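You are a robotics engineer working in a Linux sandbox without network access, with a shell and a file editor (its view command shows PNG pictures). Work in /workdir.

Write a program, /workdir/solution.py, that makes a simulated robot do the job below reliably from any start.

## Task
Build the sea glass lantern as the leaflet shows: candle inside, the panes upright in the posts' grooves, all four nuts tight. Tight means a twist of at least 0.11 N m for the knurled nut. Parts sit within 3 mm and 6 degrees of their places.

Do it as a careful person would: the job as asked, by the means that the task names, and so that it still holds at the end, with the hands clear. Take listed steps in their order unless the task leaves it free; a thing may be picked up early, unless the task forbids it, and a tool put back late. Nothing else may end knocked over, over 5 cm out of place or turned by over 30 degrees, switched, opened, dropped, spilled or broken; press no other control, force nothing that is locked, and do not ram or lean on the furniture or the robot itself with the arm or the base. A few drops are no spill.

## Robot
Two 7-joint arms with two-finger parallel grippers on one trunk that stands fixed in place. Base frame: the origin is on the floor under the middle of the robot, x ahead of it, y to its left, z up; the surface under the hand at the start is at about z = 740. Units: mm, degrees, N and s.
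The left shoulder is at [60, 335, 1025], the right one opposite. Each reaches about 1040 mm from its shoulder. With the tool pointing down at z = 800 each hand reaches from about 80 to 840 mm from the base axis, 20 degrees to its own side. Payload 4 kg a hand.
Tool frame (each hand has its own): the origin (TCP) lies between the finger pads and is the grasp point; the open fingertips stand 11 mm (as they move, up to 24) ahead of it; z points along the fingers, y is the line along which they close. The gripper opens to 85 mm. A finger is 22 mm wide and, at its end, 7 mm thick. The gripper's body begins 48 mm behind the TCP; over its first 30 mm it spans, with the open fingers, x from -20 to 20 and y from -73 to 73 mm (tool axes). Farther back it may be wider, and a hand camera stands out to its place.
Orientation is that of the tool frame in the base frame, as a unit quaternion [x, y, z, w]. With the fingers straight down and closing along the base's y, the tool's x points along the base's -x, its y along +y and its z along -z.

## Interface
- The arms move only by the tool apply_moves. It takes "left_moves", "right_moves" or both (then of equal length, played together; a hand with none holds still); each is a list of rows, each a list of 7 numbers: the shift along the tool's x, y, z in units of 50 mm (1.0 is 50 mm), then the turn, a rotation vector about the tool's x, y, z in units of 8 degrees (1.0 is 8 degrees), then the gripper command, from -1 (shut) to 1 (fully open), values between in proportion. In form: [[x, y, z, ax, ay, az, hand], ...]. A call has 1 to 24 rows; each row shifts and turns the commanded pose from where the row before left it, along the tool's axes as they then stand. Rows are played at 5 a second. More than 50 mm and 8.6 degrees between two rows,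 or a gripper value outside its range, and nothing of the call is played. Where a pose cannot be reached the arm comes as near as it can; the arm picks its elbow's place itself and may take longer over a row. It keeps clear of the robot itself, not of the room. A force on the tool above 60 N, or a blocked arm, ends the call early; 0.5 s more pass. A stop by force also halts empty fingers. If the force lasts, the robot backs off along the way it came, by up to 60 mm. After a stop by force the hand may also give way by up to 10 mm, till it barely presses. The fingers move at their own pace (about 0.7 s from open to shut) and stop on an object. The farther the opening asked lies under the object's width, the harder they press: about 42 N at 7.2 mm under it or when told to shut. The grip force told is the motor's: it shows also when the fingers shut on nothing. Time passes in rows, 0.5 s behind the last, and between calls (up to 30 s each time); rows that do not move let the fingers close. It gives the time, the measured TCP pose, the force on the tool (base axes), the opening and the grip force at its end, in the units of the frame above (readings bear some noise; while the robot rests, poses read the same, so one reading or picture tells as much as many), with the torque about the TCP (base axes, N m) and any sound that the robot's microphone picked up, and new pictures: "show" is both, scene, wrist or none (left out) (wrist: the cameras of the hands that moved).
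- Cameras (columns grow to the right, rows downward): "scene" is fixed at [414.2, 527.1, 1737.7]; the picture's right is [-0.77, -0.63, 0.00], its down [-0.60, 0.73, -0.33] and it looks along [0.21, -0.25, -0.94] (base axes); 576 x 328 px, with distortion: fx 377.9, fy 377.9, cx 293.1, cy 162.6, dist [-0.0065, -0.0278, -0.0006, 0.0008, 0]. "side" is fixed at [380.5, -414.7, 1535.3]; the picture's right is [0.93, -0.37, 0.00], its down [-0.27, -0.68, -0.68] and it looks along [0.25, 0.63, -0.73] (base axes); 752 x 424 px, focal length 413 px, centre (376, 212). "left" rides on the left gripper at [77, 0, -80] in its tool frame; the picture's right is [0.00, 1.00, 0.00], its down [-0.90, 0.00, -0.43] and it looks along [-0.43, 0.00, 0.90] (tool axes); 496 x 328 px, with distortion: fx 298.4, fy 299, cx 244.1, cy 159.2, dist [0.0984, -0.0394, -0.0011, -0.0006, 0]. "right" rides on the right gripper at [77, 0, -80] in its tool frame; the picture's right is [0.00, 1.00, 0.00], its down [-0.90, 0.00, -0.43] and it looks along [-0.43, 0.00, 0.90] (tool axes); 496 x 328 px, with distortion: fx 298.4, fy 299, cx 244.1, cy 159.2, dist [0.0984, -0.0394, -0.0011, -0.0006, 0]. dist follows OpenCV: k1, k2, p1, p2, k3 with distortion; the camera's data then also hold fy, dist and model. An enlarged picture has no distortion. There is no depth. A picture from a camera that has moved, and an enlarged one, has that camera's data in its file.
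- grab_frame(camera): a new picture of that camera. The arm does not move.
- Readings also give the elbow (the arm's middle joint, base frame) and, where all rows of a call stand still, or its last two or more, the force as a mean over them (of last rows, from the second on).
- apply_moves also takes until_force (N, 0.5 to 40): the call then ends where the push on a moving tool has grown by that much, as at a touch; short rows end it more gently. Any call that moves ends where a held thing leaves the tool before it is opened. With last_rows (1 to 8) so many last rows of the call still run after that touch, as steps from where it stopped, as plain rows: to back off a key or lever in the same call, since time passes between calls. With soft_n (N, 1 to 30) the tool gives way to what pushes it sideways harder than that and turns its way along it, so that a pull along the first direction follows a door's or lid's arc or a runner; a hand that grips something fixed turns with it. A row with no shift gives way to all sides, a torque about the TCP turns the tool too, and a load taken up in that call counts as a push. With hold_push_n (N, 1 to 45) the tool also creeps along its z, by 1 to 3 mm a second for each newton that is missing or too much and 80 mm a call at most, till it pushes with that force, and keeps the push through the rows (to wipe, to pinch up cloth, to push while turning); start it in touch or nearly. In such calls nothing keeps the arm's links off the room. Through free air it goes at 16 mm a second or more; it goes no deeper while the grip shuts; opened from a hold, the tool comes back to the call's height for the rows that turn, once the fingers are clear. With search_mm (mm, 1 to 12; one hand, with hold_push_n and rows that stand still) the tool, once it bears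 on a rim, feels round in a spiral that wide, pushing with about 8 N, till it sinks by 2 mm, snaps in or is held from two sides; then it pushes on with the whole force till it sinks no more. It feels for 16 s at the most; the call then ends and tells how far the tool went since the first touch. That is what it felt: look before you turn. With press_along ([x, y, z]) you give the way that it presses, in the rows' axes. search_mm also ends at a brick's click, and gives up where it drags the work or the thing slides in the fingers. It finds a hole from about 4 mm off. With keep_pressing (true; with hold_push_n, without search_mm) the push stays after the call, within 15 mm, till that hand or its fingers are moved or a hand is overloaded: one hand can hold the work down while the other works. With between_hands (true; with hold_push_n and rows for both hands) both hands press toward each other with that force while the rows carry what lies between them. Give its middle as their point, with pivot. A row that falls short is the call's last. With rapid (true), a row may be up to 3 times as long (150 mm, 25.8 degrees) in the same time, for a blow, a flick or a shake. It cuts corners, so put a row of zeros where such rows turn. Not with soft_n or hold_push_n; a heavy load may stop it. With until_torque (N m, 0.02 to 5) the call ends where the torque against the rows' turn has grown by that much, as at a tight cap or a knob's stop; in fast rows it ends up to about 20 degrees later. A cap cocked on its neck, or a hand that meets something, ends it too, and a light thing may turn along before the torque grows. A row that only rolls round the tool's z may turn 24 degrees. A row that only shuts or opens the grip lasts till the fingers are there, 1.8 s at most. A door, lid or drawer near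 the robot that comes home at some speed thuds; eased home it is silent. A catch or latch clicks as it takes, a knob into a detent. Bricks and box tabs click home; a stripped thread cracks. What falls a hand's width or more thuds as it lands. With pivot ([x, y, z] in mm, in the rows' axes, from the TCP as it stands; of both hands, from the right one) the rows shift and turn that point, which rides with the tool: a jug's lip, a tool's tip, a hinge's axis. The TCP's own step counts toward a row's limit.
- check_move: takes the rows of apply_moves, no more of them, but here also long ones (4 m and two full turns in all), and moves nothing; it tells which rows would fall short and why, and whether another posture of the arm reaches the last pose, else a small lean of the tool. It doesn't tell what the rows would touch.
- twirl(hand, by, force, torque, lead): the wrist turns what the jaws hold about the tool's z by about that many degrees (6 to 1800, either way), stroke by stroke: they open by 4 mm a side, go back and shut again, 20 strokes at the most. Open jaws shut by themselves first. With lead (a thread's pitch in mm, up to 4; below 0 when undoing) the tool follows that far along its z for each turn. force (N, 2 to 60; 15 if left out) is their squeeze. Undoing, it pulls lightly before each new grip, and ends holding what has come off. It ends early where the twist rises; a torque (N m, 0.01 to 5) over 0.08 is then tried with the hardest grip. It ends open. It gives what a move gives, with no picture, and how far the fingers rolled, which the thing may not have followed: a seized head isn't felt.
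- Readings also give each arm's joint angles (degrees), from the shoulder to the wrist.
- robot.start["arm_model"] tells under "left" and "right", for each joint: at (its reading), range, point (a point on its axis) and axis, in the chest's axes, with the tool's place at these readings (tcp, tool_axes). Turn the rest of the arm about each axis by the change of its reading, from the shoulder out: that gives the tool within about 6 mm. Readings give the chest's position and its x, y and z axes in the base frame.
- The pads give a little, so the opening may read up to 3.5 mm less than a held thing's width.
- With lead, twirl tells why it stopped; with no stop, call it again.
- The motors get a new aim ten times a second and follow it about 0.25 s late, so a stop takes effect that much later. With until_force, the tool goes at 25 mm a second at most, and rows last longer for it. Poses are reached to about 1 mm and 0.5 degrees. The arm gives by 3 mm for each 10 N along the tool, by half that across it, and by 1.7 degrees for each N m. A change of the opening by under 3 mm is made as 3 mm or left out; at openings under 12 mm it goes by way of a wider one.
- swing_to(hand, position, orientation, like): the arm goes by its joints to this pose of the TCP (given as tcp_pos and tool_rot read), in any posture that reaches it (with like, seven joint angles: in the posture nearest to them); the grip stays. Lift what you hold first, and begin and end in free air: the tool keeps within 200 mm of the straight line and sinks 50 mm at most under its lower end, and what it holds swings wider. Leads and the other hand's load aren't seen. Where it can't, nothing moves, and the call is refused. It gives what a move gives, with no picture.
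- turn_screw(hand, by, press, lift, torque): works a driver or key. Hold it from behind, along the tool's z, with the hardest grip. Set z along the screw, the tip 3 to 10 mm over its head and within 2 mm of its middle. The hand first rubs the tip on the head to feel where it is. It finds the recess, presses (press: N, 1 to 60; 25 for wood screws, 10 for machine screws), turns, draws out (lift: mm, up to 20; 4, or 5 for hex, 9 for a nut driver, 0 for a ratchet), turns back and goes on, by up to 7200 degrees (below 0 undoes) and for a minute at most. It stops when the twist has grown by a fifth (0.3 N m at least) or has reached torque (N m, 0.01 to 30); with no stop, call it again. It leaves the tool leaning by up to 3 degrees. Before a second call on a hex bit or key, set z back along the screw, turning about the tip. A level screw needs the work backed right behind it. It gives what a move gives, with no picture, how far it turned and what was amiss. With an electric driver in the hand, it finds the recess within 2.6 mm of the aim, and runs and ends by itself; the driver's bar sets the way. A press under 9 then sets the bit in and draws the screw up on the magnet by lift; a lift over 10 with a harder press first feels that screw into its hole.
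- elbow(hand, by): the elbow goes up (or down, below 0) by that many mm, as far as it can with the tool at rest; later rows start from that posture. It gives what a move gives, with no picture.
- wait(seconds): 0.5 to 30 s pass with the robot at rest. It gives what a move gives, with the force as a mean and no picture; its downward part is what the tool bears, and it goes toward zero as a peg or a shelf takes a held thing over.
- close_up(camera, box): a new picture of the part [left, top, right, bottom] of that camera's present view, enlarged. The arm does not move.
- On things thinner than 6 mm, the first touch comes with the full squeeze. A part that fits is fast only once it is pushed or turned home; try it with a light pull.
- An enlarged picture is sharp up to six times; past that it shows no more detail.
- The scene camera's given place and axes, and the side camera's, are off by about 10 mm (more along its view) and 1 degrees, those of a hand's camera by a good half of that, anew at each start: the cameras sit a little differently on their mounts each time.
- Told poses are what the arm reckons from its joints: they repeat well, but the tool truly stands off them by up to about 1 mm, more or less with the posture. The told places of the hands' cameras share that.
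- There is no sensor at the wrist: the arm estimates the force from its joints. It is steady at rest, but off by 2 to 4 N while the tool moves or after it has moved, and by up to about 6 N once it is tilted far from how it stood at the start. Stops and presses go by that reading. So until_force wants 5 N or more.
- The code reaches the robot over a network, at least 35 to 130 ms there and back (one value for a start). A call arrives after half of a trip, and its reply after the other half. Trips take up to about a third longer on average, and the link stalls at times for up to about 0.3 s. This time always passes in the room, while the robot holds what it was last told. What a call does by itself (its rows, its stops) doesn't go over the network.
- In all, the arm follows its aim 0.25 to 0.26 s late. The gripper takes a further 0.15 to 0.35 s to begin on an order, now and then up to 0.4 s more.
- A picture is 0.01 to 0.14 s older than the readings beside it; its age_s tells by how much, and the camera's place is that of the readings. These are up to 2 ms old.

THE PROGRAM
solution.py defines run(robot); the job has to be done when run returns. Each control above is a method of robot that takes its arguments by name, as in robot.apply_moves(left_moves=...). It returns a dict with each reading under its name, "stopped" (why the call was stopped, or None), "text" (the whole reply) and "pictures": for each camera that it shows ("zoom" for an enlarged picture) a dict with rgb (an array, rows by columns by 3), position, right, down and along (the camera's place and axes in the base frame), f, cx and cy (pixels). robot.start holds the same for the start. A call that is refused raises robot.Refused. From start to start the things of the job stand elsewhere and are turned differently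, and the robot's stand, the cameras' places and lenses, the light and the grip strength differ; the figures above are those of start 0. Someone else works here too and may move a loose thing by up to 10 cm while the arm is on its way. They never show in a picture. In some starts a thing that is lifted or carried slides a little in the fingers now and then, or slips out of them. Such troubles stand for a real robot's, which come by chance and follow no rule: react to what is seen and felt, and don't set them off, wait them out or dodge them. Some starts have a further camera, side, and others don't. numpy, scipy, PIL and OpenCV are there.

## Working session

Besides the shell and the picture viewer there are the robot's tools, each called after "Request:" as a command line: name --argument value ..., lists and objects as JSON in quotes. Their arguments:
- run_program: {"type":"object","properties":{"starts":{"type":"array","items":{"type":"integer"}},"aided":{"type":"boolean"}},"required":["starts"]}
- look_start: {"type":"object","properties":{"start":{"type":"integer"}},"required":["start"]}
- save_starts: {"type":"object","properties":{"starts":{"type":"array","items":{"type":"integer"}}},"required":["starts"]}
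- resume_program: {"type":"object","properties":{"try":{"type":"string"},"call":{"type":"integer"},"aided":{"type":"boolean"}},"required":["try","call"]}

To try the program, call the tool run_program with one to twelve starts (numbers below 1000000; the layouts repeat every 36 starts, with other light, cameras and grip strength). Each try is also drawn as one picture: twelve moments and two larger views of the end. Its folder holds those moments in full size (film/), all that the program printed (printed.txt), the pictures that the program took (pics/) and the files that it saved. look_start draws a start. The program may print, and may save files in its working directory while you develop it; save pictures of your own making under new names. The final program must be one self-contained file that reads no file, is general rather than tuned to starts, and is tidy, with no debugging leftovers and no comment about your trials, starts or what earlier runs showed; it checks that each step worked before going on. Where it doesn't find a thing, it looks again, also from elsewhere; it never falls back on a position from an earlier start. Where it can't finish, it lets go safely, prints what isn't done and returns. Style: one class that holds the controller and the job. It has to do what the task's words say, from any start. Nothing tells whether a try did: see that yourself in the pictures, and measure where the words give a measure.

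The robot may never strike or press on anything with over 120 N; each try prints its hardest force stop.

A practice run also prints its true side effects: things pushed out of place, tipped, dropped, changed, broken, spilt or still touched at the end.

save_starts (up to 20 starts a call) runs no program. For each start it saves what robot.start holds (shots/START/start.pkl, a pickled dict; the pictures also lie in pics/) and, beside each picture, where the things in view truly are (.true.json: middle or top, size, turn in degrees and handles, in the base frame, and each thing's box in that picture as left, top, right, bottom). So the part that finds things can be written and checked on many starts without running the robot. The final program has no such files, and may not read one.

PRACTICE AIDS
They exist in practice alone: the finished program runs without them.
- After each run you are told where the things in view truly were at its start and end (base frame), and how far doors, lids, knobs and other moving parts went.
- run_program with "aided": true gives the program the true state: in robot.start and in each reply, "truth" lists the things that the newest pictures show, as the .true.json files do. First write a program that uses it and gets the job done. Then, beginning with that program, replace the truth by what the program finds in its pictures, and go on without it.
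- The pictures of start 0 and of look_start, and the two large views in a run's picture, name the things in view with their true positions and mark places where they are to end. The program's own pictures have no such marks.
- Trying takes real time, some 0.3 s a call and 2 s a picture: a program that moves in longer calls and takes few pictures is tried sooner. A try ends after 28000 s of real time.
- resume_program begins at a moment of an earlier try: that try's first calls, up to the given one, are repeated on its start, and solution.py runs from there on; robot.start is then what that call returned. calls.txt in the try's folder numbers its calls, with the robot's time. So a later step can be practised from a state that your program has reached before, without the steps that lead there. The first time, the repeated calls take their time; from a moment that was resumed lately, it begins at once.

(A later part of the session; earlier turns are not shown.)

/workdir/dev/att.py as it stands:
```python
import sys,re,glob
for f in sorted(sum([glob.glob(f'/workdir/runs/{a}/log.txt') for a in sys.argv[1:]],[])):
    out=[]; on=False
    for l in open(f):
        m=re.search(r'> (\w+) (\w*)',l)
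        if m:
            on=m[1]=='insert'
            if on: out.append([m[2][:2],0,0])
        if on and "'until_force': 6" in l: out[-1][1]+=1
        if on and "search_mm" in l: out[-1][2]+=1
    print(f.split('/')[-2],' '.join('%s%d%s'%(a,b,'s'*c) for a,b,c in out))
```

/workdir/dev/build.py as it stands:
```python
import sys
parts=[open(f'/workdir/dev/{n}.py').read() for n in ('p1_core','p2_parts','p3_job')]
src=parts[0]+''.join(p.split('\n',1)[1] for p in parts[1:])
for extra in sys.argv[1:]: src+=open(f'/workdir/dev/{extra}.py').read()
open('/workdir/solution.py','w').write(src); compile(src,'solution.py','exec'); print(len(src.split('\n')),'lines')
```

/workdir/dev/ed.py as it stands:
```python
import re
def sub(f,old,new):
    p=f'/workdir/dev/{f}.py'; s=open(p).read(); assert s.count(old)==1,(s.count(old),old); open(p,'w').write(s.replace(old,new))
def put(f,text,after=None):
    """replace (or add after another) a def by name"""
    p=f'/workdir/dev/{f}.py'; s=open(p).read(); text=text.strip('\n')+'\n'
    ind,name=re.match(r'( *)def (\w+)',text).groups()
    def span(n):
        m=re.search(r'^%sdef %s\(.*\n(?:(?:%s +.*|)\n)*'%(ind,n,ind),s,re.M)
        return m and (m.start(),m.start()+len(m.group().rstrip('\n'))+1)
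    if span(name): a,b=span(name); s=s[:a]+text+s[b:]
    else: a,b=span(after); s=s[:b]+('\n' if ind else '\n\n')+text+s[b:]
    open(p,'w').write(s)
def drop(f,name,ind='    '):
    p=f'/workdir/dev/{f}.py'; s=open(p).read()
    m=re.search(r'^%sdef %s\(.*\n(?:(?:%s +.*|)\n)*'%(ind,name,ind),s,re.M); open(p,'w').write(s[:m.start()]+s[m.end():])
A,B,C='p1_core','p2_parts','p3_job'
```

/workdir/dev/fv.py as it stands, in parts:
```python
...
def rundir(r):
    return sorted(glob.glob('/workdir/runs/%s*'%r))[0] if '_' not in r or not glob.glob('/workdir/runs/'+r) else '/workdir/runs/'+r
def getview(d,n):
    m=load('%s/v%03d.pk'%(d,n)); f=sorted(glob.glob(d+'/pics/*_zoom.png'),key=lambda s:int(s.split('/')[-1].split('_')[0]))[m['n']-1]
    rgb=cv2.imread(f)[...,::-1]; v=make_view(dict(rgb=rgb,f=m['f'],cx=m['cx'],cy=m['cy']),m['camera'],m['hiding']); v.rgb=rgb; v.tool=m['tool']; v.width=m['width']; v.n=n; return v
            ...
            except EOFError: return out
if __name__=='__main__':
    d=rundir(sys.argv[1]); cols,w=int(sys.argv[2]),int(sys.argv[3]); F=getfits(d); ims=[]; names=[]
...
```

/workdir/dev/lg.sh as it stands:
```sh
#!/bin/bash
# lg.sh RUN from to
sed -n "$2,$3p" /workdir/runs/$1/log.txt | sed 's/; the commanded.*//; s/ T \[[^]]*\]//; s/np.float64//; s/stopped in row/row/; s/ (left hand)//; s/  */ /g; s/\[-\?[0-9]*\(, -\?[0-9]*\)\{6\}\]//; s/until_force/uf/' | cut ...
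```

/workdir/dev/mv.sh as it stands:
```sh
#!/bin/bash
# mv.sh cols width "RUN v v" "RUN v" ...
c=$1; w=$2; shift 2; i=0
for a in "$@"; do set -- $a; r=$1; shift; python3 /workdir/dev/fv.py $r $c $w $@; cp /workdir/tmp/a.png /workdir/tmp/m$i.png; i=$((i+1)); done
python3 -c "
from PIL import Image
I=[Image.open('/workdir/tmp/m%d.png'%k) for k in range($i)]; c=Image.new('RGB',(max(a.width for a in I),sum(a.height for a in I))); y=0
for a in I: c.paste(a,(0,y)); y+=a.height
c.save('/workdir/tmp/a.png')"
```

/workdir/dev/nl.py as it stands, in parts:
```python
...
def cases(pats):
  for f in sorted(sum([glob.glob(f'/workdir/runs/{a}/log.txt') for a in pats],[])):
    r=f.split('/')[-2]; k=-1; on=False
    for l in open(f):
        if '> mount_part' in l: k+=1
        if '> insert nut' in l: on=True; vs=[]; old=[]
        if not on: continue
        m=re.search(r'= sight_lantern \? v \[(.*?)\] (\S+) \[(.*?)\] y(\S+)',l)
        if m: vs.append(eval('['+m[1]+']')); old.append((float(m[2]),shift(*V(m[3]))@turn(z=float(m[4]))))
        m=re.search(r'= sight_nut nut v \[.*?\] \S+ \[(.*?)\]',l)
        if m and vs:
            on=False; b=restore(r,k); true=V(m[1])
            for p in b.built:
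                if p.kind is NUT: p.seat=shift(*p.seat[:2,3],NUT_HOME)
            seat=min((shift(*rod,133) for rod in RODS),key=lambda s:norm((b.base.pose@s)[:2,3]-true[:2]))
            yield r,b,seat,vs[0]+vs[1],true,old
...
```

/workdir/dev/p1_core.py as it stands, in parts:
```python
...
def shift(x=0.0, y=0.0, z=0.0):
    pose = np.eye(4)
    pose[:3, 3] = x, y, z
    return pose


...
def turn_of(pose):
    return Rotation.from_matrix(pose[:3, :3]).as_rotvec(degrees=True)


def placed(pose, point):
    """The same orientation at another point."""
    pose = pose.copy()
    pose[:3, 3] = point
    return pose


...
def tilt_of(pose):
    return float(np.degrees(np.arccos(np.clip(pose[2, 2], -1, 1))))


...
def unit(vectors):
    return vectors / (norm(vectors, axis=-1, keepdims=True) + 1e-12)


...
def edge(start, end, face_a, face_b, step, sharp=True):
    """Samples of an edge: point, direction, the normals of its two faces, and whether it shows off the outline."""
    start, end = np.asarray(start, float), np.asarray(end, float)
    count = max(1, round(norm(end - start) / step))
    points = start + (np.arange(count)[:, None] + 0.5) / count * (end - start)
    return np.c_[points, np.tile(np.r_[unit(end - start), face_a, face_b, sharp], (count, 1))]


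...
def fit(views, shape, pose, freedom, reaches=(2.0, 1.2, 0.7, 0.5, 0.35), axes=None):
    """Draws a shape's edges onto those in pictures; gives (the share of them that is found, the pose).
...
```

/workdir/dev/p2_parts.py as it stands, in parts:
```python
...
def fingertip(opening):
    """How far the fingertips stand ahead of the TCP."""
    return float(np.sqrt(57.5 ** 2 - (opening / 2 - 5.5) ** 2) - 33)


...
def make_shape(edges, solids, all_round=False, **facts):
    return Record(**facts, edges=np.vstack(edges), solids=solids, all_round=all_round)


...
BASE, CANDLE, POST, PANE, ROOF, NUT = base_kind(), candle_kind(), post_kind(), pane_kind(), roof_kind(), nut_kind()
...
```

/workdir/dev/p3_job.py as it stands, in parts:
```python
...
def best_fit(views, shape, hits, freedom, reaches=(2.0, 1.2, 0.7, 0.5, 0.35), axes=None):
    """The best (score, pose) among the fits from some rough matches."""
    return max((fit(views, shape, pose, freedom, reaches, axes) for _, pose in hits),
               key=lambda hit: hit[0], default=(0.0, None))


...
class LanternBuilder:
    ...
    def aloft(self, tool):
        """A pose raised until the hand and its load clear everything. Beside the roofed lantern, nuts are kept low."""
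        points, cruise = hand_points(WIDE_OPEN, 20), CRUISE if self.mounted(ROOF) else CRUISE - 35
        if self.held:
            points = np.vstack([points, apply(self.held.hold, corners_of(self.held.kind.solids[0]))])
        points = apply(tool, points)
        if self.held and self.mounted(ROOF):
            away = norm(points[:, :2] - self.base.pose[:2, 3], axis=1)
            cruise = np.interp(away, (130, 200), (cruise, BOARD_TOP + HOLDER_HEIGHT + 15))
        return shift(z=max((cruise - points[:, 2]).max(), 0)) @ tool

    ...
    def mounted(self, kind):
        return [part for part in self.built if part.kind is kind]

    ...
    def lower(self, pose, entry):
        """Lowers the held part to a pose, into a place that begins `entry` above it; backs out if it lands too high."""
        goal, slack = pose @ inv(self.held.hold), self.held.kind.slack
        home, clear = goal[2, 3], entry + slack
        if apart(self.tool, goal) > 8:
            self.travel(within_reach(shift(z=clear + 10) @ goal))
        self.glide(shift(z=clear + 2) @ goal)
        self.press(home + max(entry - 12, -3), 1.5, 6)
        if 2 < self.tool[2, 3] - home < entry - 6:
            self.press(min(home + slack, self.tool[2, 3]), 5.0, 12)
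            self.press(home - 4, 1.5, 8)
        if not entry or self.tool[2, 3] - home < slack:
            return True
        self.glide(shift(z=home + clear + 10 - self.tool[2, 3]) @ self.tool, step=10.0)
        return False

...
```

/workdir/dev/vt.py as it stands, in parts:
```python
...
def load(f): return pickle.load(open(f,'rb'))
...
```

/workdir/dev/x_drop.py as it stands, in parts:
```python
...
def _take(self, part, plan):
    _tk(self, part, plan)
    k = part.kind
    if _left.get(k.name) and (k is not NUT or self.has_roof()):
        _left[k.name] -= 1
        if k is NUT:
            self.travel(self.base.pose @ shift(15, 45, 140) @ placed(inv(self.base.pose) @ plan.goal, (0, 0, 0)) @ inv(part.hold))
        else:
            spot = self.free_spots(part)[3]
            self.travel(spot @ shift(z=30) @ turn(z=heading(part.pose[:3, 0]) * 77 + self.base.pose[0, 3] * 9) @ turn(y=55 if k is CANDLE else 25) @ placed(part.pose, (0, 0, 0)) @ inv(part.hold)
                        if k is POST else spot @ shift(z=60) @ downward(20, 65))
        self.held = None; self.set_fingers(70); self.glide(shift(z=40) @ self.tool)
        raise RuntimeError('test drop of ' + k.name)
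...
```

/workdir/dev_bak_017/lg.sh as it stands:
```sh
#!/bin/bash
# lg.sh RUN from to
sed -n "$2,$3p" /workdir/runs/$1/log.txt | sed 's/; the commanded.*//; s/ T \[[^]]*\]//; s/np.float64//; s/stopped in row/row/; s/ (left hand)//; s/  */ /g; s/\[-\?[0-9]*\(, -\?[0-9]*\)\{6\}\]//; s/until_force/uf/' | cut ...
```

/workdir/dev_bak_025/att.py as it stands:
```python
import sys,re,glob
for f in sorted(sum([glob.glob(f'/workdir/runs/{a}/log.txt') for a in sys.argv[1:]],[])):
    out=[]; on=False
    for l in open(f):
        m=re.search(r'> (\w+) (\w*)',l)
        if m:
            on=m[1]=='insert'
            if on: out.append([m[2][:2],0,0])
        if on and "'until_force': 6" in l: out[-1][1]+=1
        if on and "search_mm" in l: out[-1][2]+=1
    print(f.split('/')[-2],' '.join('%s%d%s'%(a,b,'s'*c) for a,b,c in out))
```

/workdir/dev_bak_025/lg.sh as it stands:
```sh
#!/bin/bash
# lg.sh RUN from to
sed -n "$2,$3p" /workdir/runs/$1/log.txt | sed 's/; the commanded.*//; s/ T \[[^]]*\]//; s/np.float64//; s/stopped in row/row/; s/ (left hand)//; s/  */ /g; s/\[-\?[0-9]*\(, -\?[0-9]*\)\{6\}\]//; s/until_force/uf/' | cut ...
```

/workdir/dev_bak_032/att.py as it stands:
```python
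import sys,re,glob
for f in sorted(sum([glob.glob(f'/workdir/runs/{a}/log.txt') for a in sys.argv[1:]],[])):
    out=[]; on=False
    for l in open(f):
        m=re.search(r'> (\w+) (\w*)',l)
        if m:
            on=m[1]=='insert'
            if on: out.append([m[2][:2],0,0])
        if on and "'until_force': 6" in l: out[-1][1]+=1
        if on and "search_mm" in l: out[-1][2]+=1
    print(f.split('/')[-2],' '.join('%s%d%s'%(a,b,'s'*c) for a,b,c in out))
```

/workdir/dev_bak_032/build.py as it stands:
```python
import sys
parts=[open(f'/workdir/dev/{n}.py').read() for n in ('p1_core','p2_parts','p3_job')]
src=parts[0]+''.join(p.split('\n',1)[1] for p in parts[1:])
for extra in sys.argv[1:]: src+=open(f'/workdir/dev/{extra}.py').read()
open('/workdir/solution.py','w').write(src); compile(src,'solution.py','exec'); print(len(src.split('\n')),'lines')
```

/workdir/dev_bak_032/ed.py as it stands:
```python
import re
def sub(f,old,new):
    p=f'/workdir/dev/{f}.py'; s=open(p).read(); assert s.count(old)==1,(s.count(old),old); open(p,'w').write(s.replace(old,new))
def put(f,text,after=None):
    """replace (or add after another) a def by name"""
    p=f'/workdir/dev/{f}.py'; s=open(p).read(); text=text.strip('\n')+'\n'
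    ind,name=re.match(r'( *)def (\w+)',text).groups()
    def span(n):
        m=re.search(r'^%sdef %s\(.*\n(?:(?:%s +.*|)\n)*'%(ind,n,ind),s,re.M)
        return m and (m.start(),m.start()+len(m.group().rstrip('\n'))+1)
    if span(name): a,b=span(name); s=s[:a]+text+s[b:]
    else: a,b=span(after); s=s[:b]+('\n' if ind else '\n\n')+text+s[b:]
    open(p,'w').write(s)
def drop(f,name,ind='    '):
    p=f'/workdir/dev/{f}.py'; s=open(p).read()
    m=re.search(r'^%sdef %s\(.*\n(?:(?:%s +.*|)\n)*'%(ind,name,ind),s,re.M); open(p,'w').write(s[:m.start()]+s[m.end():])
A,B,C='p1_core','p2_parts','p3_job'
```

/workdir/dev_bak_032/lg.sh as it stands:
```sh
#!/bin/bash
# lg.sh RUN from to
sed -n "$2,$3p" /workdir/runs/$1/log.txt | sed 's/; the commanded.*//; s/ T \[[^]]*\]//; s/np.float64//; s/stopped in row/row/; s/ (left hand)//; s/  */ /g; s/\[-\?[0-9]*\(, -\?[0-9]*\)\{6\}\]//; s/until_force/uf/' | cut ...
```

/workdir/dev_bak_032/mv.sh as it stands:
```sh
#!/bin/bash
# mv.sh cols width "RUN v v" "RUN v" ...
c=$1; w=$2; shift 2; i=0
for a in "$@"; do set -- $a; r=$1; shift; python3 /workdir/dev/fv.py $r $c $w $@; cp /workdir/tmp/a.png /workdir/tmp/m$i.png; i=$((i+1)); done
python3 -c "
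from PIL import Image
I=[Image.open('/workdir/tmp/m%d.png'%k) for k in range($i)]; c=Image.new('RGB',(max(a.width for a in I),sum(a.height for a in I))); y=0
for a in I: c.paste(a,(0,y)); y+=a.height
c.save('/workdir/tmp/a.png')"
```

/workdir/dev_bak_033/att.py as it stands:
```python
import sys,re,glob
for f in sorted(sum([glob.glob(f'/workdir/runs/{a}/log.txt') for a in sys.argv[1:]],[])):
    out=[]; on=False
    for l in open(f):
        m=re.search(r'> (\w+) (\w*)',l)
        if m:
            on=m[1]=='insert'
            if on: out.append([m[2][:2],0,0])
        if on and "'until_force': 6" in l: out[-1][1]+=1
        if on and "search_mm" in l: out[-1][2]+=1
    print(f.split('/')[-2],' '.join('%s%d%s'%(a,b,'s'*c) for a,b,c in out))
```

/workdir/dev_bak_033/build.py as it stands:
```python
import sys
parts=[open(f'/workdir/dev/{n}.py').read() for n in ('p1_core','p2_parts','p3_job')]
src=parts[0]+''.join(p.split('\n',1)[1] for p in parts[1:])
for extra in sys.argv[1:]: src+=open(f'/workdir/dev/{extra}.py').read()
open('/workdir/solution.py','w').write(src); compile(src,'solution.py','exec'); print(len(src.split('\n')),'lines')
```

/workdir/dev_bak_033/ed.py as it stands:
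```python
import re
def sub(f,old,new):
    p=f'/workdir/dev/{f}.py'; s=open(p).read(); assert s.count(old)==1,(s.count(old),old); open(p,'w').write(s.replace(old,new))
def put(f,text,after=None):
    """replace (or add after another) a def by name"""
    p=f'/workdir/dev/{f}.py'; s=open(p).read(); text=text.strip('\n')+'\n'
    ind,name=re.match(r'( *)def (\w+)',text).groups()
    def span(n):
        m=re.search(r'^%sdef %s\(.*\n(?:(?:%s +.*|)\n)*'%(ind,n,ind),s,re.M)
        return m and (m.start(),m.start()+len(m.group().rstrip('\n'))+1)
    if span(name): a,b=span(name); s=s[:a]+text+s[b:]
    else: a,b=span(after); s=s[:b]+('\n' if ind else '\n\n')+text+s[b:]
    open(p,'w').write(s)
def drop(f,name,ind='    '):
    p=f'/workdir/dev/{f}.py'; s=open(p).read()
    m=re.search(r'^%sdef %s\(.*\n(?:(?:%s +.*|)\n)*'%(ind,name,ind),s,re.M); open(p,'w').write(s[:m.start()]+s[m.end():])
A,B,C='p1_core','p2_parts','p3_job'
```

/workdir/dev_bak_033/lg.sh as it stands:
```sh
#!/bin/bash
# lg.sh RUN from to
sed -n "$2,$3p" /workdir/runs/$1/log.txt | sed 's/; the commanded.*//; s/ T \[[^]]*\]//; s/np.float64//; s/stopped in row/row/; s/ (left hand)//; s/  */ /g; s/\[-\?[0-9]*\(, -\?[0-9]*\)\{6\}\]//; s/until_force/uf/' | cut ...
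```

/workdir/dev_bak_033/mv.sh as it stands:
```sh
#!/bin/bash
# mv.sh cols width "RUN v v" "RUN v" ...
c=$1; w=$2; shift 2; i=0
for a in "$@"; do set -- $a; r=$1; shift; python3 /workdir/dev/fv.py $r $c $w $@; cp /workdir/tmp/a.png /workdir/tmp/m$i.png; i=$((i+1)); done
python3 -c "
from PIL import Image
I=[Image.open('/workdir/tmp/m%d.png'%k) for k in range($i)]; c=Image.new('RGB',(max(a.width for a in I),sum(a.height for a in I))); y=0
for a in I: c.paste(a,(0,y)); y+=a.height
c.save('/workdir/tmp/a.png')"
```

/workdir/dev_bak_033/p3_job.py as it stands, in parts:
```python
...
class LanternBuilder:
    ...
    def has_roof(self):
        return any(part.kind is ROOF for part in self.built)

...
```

```bash
cd /workdir; python3 dev/att.py '034_*' | cut -c1-120; cat > dev/ev.sh <<'EOF'
#!/bin/bash
# ev.sh RUN from to : terse events
sed -n "$2,$3p" /workdir/runs/$1/log.txt | grep -v "sight_lantern\|> examine\|= plan None\|= loose\|= base\|= slid" | grep "= \|> \|!!\|TOUCH\|heard\|thud" | sed 's/; the commanded.*//; s/ T \[[^]]*\]//; s/np.float64//; s/stopped in row/row/; s/ (left hand)//; s/  */ /g; s/\[-\?[0-9]*\(, -\?[0-9]*\)\{6\}\]//; s/until_force/uf/; s/ rt[0-9]*//' | cut -c1-${4:-150}
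EOF
chmod +x dev/ev.sh; n=$(grep -n "> mount_part pane" runs/034_start224/log.txt | sed -n 3p | cut -d: -f1); m=$(grep -n "left the fingers" runs/034_start224/log.txt | head -1 | cut -d: -f1); echo $n $m; dev/ev.sh 034_start224 $n $((m+3))
```

```text
034_start221 ca1 po1 po1 po1 po1 pa1 pa1 pa1 pa1 ro1 nu1 nu1 nu1 nu1
034_start222 ca1 po1 po1 po1 po1 pa1 pa1 pa1 pa1 ro1 nu1 nu1 nu1 nu1
034_start223 ca1 po1 po1 po1 po1 pa1 pa1 pa1 pa1 ro1 nu1 nu1 nu1 nu1
034_start224 ca1 po1 po1 po1 po1 pa1 pa2 pa1 pa2 pa2 pa2 pa2 pa2 pa2
034_start225 ca1 po1 po1 po1 po1 pa2 pa1 pa1 pa1 pa1 ro1 nu1 nu1 nu1 nu1
034_start226 ca1 po1 po1 po1 po1 pa1 pa1 pa1 pa1 ro1 nu1 nu1 nu4 nu1
034_start227 ca1 po1 po1 po1 po1 pa1 pa1 pa1 pa1 ro1 nu1 nu1 nu1 nu1
034_start228 ca1 po1 po1 po1 po1 pa1 pa1 pa1 pa1 ro1 nu1 nu1 nu2 nu1
034_start229 ca1 po0 po1 po1 po1 po1 pa1 pa1 pa1 pa1 ro1 nu1 nu1 nu1 nu1
034_start230 ca1 po1 po1 po1 po1 pa1 pa1 pa1 pa1 ro1 nu1 nu1 nu1 nu1
034_start231 ca1 po1 po1 po1 po1 pa1 pa1 pa1 pa1 ro1 nu1 nu2 nu1 nu1
034_start232 ca1 po1 po1 po1 po1 pa1 pa1 pa1 pa1 ro1 nu1 nu1 nu1 nu2
302 261
 410.9 > mount_part pane
```

```bash
cd /workdir; dev/lg.sh 034_start224 188 264 150 | grep -v "sight_lantern\|= loose\|survey\|= base"; grep -n "loose pane" runs/034_start224/log.txt | sed -n 5,12p
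```

```text
 217.6 .144 apply 4 [641.2 216.4 898.8] F [0.3, -0.4, 0.2] w 34.4 0.1  
 217.6 = off post True [-0.05 1.14] [-0.01 0.01 0.21] TRUE []
 217.6 > mount_part pane rt351
 217.6 = plan ('2.6', 'pick', '[751.05 541.45 842.22] y90.2 t170.0', 'place', '[640.42 271.09 866.11] y-84.2 t170.0', 'lean', (0.0))
 217.6 > examine pane rt351
 221.0 .146 apply 13 [751.6 548.6 941.9] F [0.0, -0.7, 1.1] w 34.4 0.0  
 221.0 = sight pane v [64] 0.66 [751.07 544.1 752. ] y90.1 t0.0
 221.0 = plan ('2.6', 'pick', '[751.07 541.77 842.22] y90.1 t170.0', 'place', '[640.42 271.09 866.11] y-84.2 t170.0', 'lean', (0.0))
 221.0 > take pane rt354
 224.7 .148 apply 14 [750.3 541.5 902. ] F [-0.5, 0.5, 1.4] w 34.4 0.0  
 224.7 = sight pane v [65] 0.93 [750.91 544.02 752. ] y90.0 t0.0
 225.8 .150 apply 2 [751. 541.4 878.9] F [-1.9, -0.1, 0.4] w 34.4 0.1  
 227.9 .151 apply 8 {'uf': 8} [751.5 541.5 841.6] F [-0.8, 1.1, 1.7] w 34.4 0.1  
 229.3 .152 apply 1 [751.4 541.6 841.7] F [-1.1, 1.1, 1.7] w 4.8 23.8  
 231.0 .153 apply 6 [750.7 541.2 878.1] F [-0.8, -0.5, -0.3] w 4.8 24.2  
 231.0 = slid pane [-0. 0. 0.] [-0. -0. 0.] foot [0. 0. 0.]
 231.0 > insert pane rt360
 236.5 .155 apply 24 [ 686.8 352.3 1008.3] F [-0.3, 0.2, -1.7] w 4.8 22.9  
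 238.4 .156 apply 6 [ 671.5 304.6 1004. ] F [0.7, -0.4, 0.3] w 4.8 23.4  
 238.4 = slid pane [-0. 0. 0.] [-0. -0. 0.] foot [0. 0. 0.]
 238.4 = moved [-0.5 0.12 0.03] -0.06 True
 240.2 .160 apply 5 [639.2 271.9 990.5] F [0.3, -0.2, -2.2] w 4.8 23.3  
 241.2 .161 apply 2 [640.2 271.7 982.7] F [0.0, -0.4, -0.8] w 4.8 23.1  
 246.3 .162 apply 23 {'uf': 6} [640.5 272.8 949.5] F [0.6, 0.6, 0.1] w 4.8 23.9  
 249.5 .163 apply 13 {'uf': 12} [640.7 272.7 884.9] F [1.0, -1.0, -0.9] w 4.8 23.4  
 253.2 .164 apply 16 {'uf': 8} [640.3 272.9 866.1] F [-1.5, -3.1, 5.1] w 4.8 23.7  
 255.2 .165 apply 1 [640.2 273. 866.1] F [0.1, -0.9, -0.2] w 34.0 0.0  
 256.6 .166 apply 4 [640.3 273.3 897.9] F [0.2, 0.2, -0.2] w 34.0 0.0  
 256.6 = off pane True [-1.63 0.49] [ 0.13 -0.03 -0. ] TRUE []
 256.6 > mount_part pane rt387
 256.6 = plan ('0.4', 'pick', '[680.76 541.74 842.22] y89.9 t170.0', 'place', '[591.27 211.7 866.14] y5.7 t170.0', 'lean', (0.0))
 256.6 > examine pane rt387
 260.9 .168 apply 18 [681.5 549.5 942.1] F [-1.2, 0.5, 1.3] w 34.0 0.1  
 260.9 = sight pane v [71] 0.66 [680.76 544.14 752. ] y89.9 t0.0
 260.9 = plan ('0.4', 'pick', '[680.76 541.81 842.22] y89.9 t170.0', 'place', '[591.27 211.7 866.14] y5.7 t170.0', 'lean', (0.0))
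 260.9 > take pane rt391
 264.4 .170 apply 13 [680.4 541.3 901.8] F [-0.8, 0.9, -0.4] w 34.0 0.1  
 264.4 = sight pane v [72] 0.94 [680.92 544.2 752. ] y90.0 t0.0
 265.4 .172 apply 2 [680.9 541.8 878.1] F [-1.3, -0.4, 0.7] w 34.0 0.0  
 267.6 .173 apply 8 {'uf': 8} [681.1 542.4 841.9] F [-1.0, 1.0, 1.5] w 34.0 0.0  
 268.9 .174 apply 1 [681.1 542.5 842. ] F [-1.1, 1.0, 1.7] w 4.8 23.5  
 270.7 .175 apply 6 [680.8 541.5 877.8] F [-1.0, -0.2, 1.3] w 4.8 23.0  
 270.7 = slid pane [-0. 0. -0.] [-0. 0. -0.] foot [0. 0. 0.]
 270.7 > insert pane rt401
 274.7 .177 apply 17 [ 557.5 244.2 1004.4] F [-1.1, -0.2, -0.9] w 4.8 23.2  
 274.7 = slid pane [-0. 0. -0.] [-0. 0. -0.] foot [0. 0. 0.]
 274.7 = moved [0.22 0.37 0.09] -0.03 True
 276.6 .181 apply 5 [592.4 211.8 990.8] F [-0.7, -0.4, 0.4] w 4.8 23.4  
 277.5 .182 apply 2 [591.9 212.1 982.9] F [-0.2, -0.4, -0.2] w 4.8 22.9  
 282.5 .183 apply 22 {'uf': 6} [591.3 212.2 949.4] F [-0.1, 0.0, 0.2] w 4.8 23.2  
 285.6 .184 apply 13 {'uf': 12} [591.2 212.1 893.7] F [-1.5, 0.2, 1.1] w 4.8 23.1  row 13: TOUCH
 287.2 .185 apply 22 {'uf': 8} [591.2 212. 893.7] F [-1.4, 0.4, 1.2] w 4.8 22.9  row 5: TOUCH
 289.9 .186 apply 11 [591.2 211.6 990.6] F [0.0, -0.1, -0.6] w 4.8 23.1  
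 291.4 .188 apply 4 [ 565.4 175.1 1005.4] F [0.0, 0.2, -0.6] w 4.8 23.1  
 291.4 = slid pane [-0. 0. -0.] [-0. 0. -0.] foot [0. 0. 0.]
 291.4 = moved [-0.42 -0.07 0.08] 0.08 True
 293.1 .192 apply 4 [591.8 211.9 991.5] F [-1.5, -0.6, -1.0] w 4.8 23.2  
 294.1 .193 apply 2 [592.4 212. 982.9] F [-0.2, -1.1, -0.5] w 4.8 23.1  
 299.0 .194 apply 22 {'uf': 6} [593.3 211.6 949.3] F [-1.2, 0.6, 0.3] w 4.8 22.4  
 302.4 .195 apply 13 {'uf': 12} [593.1 212. 893.6] F [-2.4, 0.4, 1.4] w 4.8 23.1  row 13: TOUCH
 304.0 .196 apply 22 {'uf': 8} [593.2 211.7 893.6] F [-2.1, 0.4, 1.4] w 4.8 23.0  row 5: TOUCH
 306.7 .197 apply 11 [592.8 212.3 990.7] F [-1.5, -0.6, -0.2] w 4.8 23.1  
 306.7 !! insert the pane doesn't go into its place
 306.7 !! mount_part the pane doesn't go into its place
 306.7 > empty_hand pane rt456
 306.7 > set_down pane rt456
 308.6 .198 apply 18 [ 629.4 351.3 1007.9] F [-0.4, 0.1, 0.3] w 0.0 21.0  row 7: the held thing left the tool
 308.6 !! set_down the pane has left the fingers
 308.6 !! empty_hand the pane has left the fingers
 308.6 > empty_hand rt457
 309.8 .199 apply 1 [ 629.4 351. 1007.8] F [-0.4, -0.1, 0.3] w 13.9 0.2  
296: 410.9 = loose pane blue [540.74 544.25 752.  ] y90.0 t0.0
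297: 410.9 = loose pane green [610.78 544.31 752.  ] y89.9 t0.0
405: 629.1 = loose pane green [610.55 543.54 752.  ] y90.1 t0.0
484: 807.8 = loose pane green [610.32 544.57 752.  ] y90.1 t0.0
564: 993.4 = loose pane green [610.93 543.26 752.  ] y90.2 t0.0
642:1183.5 = loose pane green [611.35 543.7  752.  ] y90.0 t0.0
722:1381.3 = loose pane green [611.67 543.32 752.  ] y90.0 t0.0
```

```bash
cd /workdir; n=$(grep -n "> insert pane" runs/034_start225/log.txt | head -1 | cut -d: -f1); dev/lg.sh 034_start225 $((n-9)) $((n+36)) 130 | grep -v "= loose\|survey\|= base\|slid"; grep "sight_lantern" runs/034_start224/log.txt | sed -n 13,18p | cut -c1-70
```

```text
 259.9 = plan ('6.3', 'pick', '[794.52 489.38 841.39] y79.3 t159.6', 'place', '[602. 249.98 866. ] y-98.0 t160.0', 'lean', (-4.0))
 259.9 > take pane rt370
 263.9 .174 apply 15 [789.3 489.4 901.1] F [0.6, -0.2, -0.4] w 34.6 0.1  
 263.9 = sight pane v [72] 0.92 [801.03 494.08 752. ] y90.0 t0.0
 265.0 .176 apply 2 [792.4 488.4 877.2] F [0.4, -1.5, -0.3] w 34.6 0.1  
 267.2 .177 apply 8 {'uf': 8} [795.2 490.1 840.7] F [-0.1, -1.2, -0.7] w 34.6 0.0  
 268.5 .178 apply 1 [795.2 490.1 841.4] F [-0.3, -1.3, -1.1] w 5.0 19.4  
 270.3 .179 apply 6 [792.5 490.2 877.8] F [0.2, -0.8, -2.0] w 4.7 19.1  
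 270.3 > insert pane rt376
 275.8 .181 apply 24 [ 603.7 340.9 1013.3] F [-1.2, 1.1, -1.8] w 4.7 19.3  
 278.0 .182 apply 8 [ 538.1 288.3 1004.9] F [0.8, 1.8, -1.4] w 4.7 19.1  
 278.0 = sight_lantern ? v [74] 0.63 [652.79 238.28 752.43] y172.4 t0.0
 278.0 = sight_lantern ? v [75, 76] 0.90 [652.86 238.28 752.6 ] y172.2 t0.0
 278.0 = moved [0.02 0.11 0.21] 0.23 True
 280.0 .186 apply 5 [601.3 249.4 991.1] F [-0.5, 0.2, -1.2] w 4.7 18.9  
 280.9 .187 apply 2 [601.7 249.8 983.2] F [-0.4, 0.3, -0.5] w 4.7 19.0  
 285.4 .188 apply 23 {'uf': 6} [603.1 250.8 960.9] F [1.7, 2.8, 0.3] w 4.7 19.0  row 19: TOUCH
 286.9 .189 apply 5 [601.6 249.9 991.2] F [0.4, 0.7, -1.3] w 4.7 19.0  
 288.4 .191 apply 4 [ 646. 304.4 1004.6] F [-0.3, 1.1, -2.2] w 4.7 19.0  
 288.4 = sight_lantern ? v [78] 0.57 [653.13 238.95 752.65] y172.5 t0.0
 288.4 = sight_lantern ? v [79, 80] 0.85 [653.36 238.98 752.34] y172.3 t0.0
 288.4 = moved [ 0.49 0.7 -0.27] 0.07 True
 290.2 .195 apply 4 [602. 248.8 991. ] F [-0.7, 1.6, -1.9] w 4.7 18.5  
 291.2 .196 apply 2 [601.6 250.2 983.2] F [0.1, 0.0, -1.2] w 4.7 18.8  
 295.4 .197 apply 23 {'uf': 6} [603. 251.1 961. ] F [-0.9, 1.4, 0.2] w 4.7 18.3  row 19: TOUCH
 296.8 .198 apply 4 [602.4 249.9 990.8] F [0.3, 0.5, -1.9] w 4.7 18.8  
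 296.8 !! insert the pane doesn't go into its place
 296.8 !! mount_part the pane doesn't go into its place
 296.8 > empty_hand pane rt400
 296.8 > set_down pane rt400
 302.2 .199 apply 24 [ 749.1 453.5 1008.6] F [-0.9, -1.3, -1.9] w 4.7 18.8  
 304.6 .200 apply 9 [793.4 490.1 892.3] F [0.1, -0.9, -1.5] w 4.7 19.0  
 305.5 .201 apply 2 [794.2 489.3 884.6] F [-0.4, -1.0, -1.2] w 4.7 19.5  
 310.7 .202 apply 23 {'uf': 6} [794.8 489.5 850.7] F [-0.4, -1.4, -1.8] w 4.7 18.7  
 311.5 .203 apply 1 {'uf': 12} [794.8 489.4 850.7] F [-0.3, -1.5, -1.7] w 4.7 18.8  
 313.3 .204 apply 9 {'uf': 8} [794.7 490.2 850.2] F [0.2, -0.8, -0.6] w 4.7 18.7  row 6: TOUCH
 314.5 .205 apply 1 [794.8 490. 850. ] F [0.3, -1.1, -0.7] w 33.8 0.1  
 315.8 .206 apply 4 [794.4 489.9 885.3] F [0.1, 0.0, -0.2] w 33.8 0.0  
 317.2 .207 apply 4 [779.2 489.4 943.2] F [1.0, -1.3, -1.5] w 33.8 0.1  
 318.6 .208 apply 1 [779.7 488.6 942.8] F [0.2, -0.9, -1.0] w 85.3 0.1  
 322.1 .209 apply 14 [ 545.7 573.6 1040.6] F [1.4, 0.5, -0.8] w 85.3 0.0  
 324.0 .211 apply 6 [ 655.7 463. 1039.7] F [1.9, 0.8, 0.1] w 85.3 0.1  
 238.4   = sight_lantern ? v [67] 0.57 [588.37 263.47 751.91] y5.6 t0.
 238.4   = sight_lantern ? v [68, 69] 0.82 [588.42 263.67 751.92] y5.7
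 274.7   = sight_lantern ? v [74] 0.55 [589.24 263.97 751.95] y5.8 t0.
 274.7   = sight_lantern ? v [75, 76] 0.89 [588.64 264.04 752.01] y5.7
 291.4   = sight_lantern ? v [78] 0.54 [588.7  264.08 752.02] y5.8 t0.
 291.4   = sight_lantern ? v [79, 80] 0.78 [588.23 263.97 752.09] y5.8
```

```bash
cd /workdir; dev/mv.sh 3 496 "034_start224 67r 73r 74r" "034_start225 73r 74r 78r"
```

```text
(no output)
```

View /workdir/tmp/a.png

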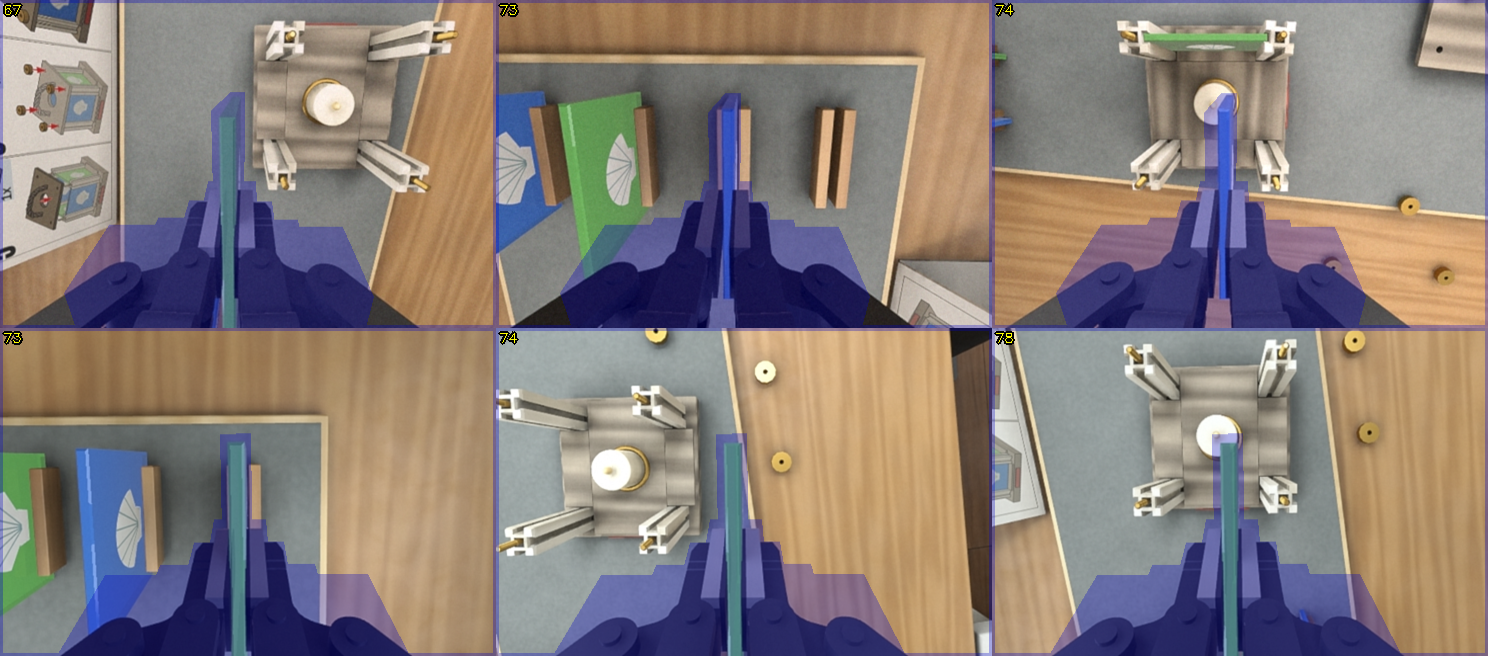

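```bash
cd /workdir/dev; cat > pn.py <<'EOF'
from fv import *
import re
V=lambda s: np.array(list(map(float,s.split())))
def cases(pats):
  for f in sorted(sum([glob.glob(f'/workdir/runs/{a}/log.txt') for a in pats],[])):
    r=f.split('/')[-2]; on=False
    for l in open(f):
        m=re.search(r"'place', '\[(.*?)\]",l)
        if m: home=V(m[1])[2]
        if '> insert pane' in l: on=True; n=None; z=None
        if not on: continue
        m=re.search(r'= sight_lantern \? v \[(\d+)\]',l)
        if m and n is None: n=int(m[1])
        elif m or '= off' in l or '!!' in l:
            on=False
            if z and n:
                v=getview(rundir(r),n); c=load('%s/v%03d.pk'%(rundir(r),n))['hiding'][-1]
                P=np.eye(4); P[:3,:3]=unit(np.array([c[4]-c[0],c[2]-c[0],c[1]-c[0]])).T; P=placed(P,c.mean(0))@shift(z=-47)
                yield r,n,v,P,z-home
        m=re.search(r"until_force': \d+\} \[(.*?)\]",l)
        if m: z=V(m[1])[2]
if __name__=='__main__':
  TOP=make_shape([edge((-40,y,94),(40,y,94),(0,0,1),(0,np.sign(y),0),1) for y in (-2.5,2.5)],PANE.solids)
  R=[]
  for r,n,v,P,true in cases(sys.argv[1:]):
    v.clear[3:-3,3:-3]=1; pads=v.tool@shift(z=fingertip(5)-11)
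    hits=[(0,shift(z=-d)@P) for d in (0,10,20)]
    s,Q=best_fit([v],TOP,hits,(0,1,60,0.3,0,1),(1,.7,.5,.35,.35,.35),axes=placed(P,pads[:3,3]))
    s2,Q2=fit([v],TOP,Q,(0,1,60,0.3,60,1),(.5,.35,.35,.35),axes=placed(P,pads[:3,3]))
    d=(P-Q)[2,3]; a=turn_of(inv(v.tool)@Q2@inv(P)@v.tool)[1]; R.append((true,d,s,a,180-tilt_of(v.tool)))
    if abs(true)>2.5 or abs(d-true)>6: print(r[9:],n,'true %.1f est %.1f s %.2f rot %.1f'%(true,d,s,a))
  R=np.array(R); G=R[abs(R[:,0])<2.5]; print(len(G),'mean',G.mean(0).round(2),'sd',G.std(0).round(2),G.min(0).round(2),G.max(0).round(2))
EOF
python3 pn.py '03[0234]*' | cut -c1-200 | tail -50
```

```text
154 71 true -0.3 est 15.3 s 0.95 rot 25.9
154 78 true -0.4 est -6.8 s 0.89 rot -8.2
154 92 true -0.2 est 11.5 s 0.96 rot 7.6
158 92 true 5.0 est 6.1 s 0.96 rot 4.5
162 74 true 102.0 est 12.2 s 0.94 rot 14.4
163 81 true -2.0 est 10.0 s 0.86 rot 0.2
163 88 true -3.0 est -4.7 s 0.89 rot -11.1
163 95 true -0.8 est -13.2 s 0.86 rot -0.1
177 74 true -0.1 est -8.9 s 0.93 rot -8.5
202 88 true 2.7 est 3.0 s 0.96 rot 6.3
204 74 true -0.0 est -6.1 s 0.92 rot 1.8
205 67 true 6.0 est 10.0 s 0.95 rot 27.2
207 92 true -0.3 est 6.5 s 0.95 rot 11.2
212 74 true 2.8 est -1.2 s 0.85 rot -8.9
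214 67 true 3.8 est 3.6 s 0.85 rot 3.6
215 100 true 4.1 est 6.7 s 0.97 rot 3.7
217 84 true 7.2 est -0.9 s 0.96 rot 14.0
217 98 true 6.7 est 6.1 s 0.96 rot 5.6
217 105 true 3.4 est -1.0 s 0.94 rot 16.0
218 78 true -0.8 est -8.3 s 0.92 rot -11.3
218 85 true -0.1 est -6.3 s 0.93 rot -8.9
219 74 true 0.9 est 12.3 s 0.92 rot -4.8
221 74 true -0.1 est 12.0 s 0.95 rot 18.1
222 74 true 6.5 est 4.3 s 0.92 rot 14.2
224 74 true 27.6 est 23.1 s 0.91 rot 5.0
224 109 true 87.0 est -3.8 s 0.93 rot 0.2
224 135 true 93.0 est 1.6 s 0.93 rot 2.7
224 162 true 88.0 est -4.2 s 0.93 rot 1.2
224 188 true 87.9 est -4.1 s 0.93 rot 1.4
224 214 true 87.9 est -4.6 s 0.93 rot 1.6
224 240 true 87.1 est -4.3 s 0.93 rot 1.5
225 74 true 94.9 est -1.0 s 0.97 rot 16.0
225 95 true 4.7 est -0.1 s 0.97 rot 15.2
226 71 true -0.1 est 11.1 s 0.95 rot 16.4
231 81 true 6.6 est 5.1 s 0.97 rot 3.3
232 74 true 5.2 est 3.4 s 0.95 rot 3.3
172 mean [-0.39 -1.2   0.94  8.93 11.17] sd [0.64 3.42 0.03 8.67 4.34] [ -1.99 -13.21   0.83 -11.3    0.16] [ 2.31 15.32  0.97 26.19 39.99]
```

```bash
cd /workdir/dev; python3 - <<'EOF'
from ed import *
sub(C,"if not entry or self.tool[2, 3] - home < slack:","if not entry or self.tool[2, 3] - home < max(slack, entry / 3):")
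sub('x_drop','self.has_roof()','self.mounted(ROOF)')
EOF
cd ..; python3 dev/build.py hooks
```

```text
1520 lines
```

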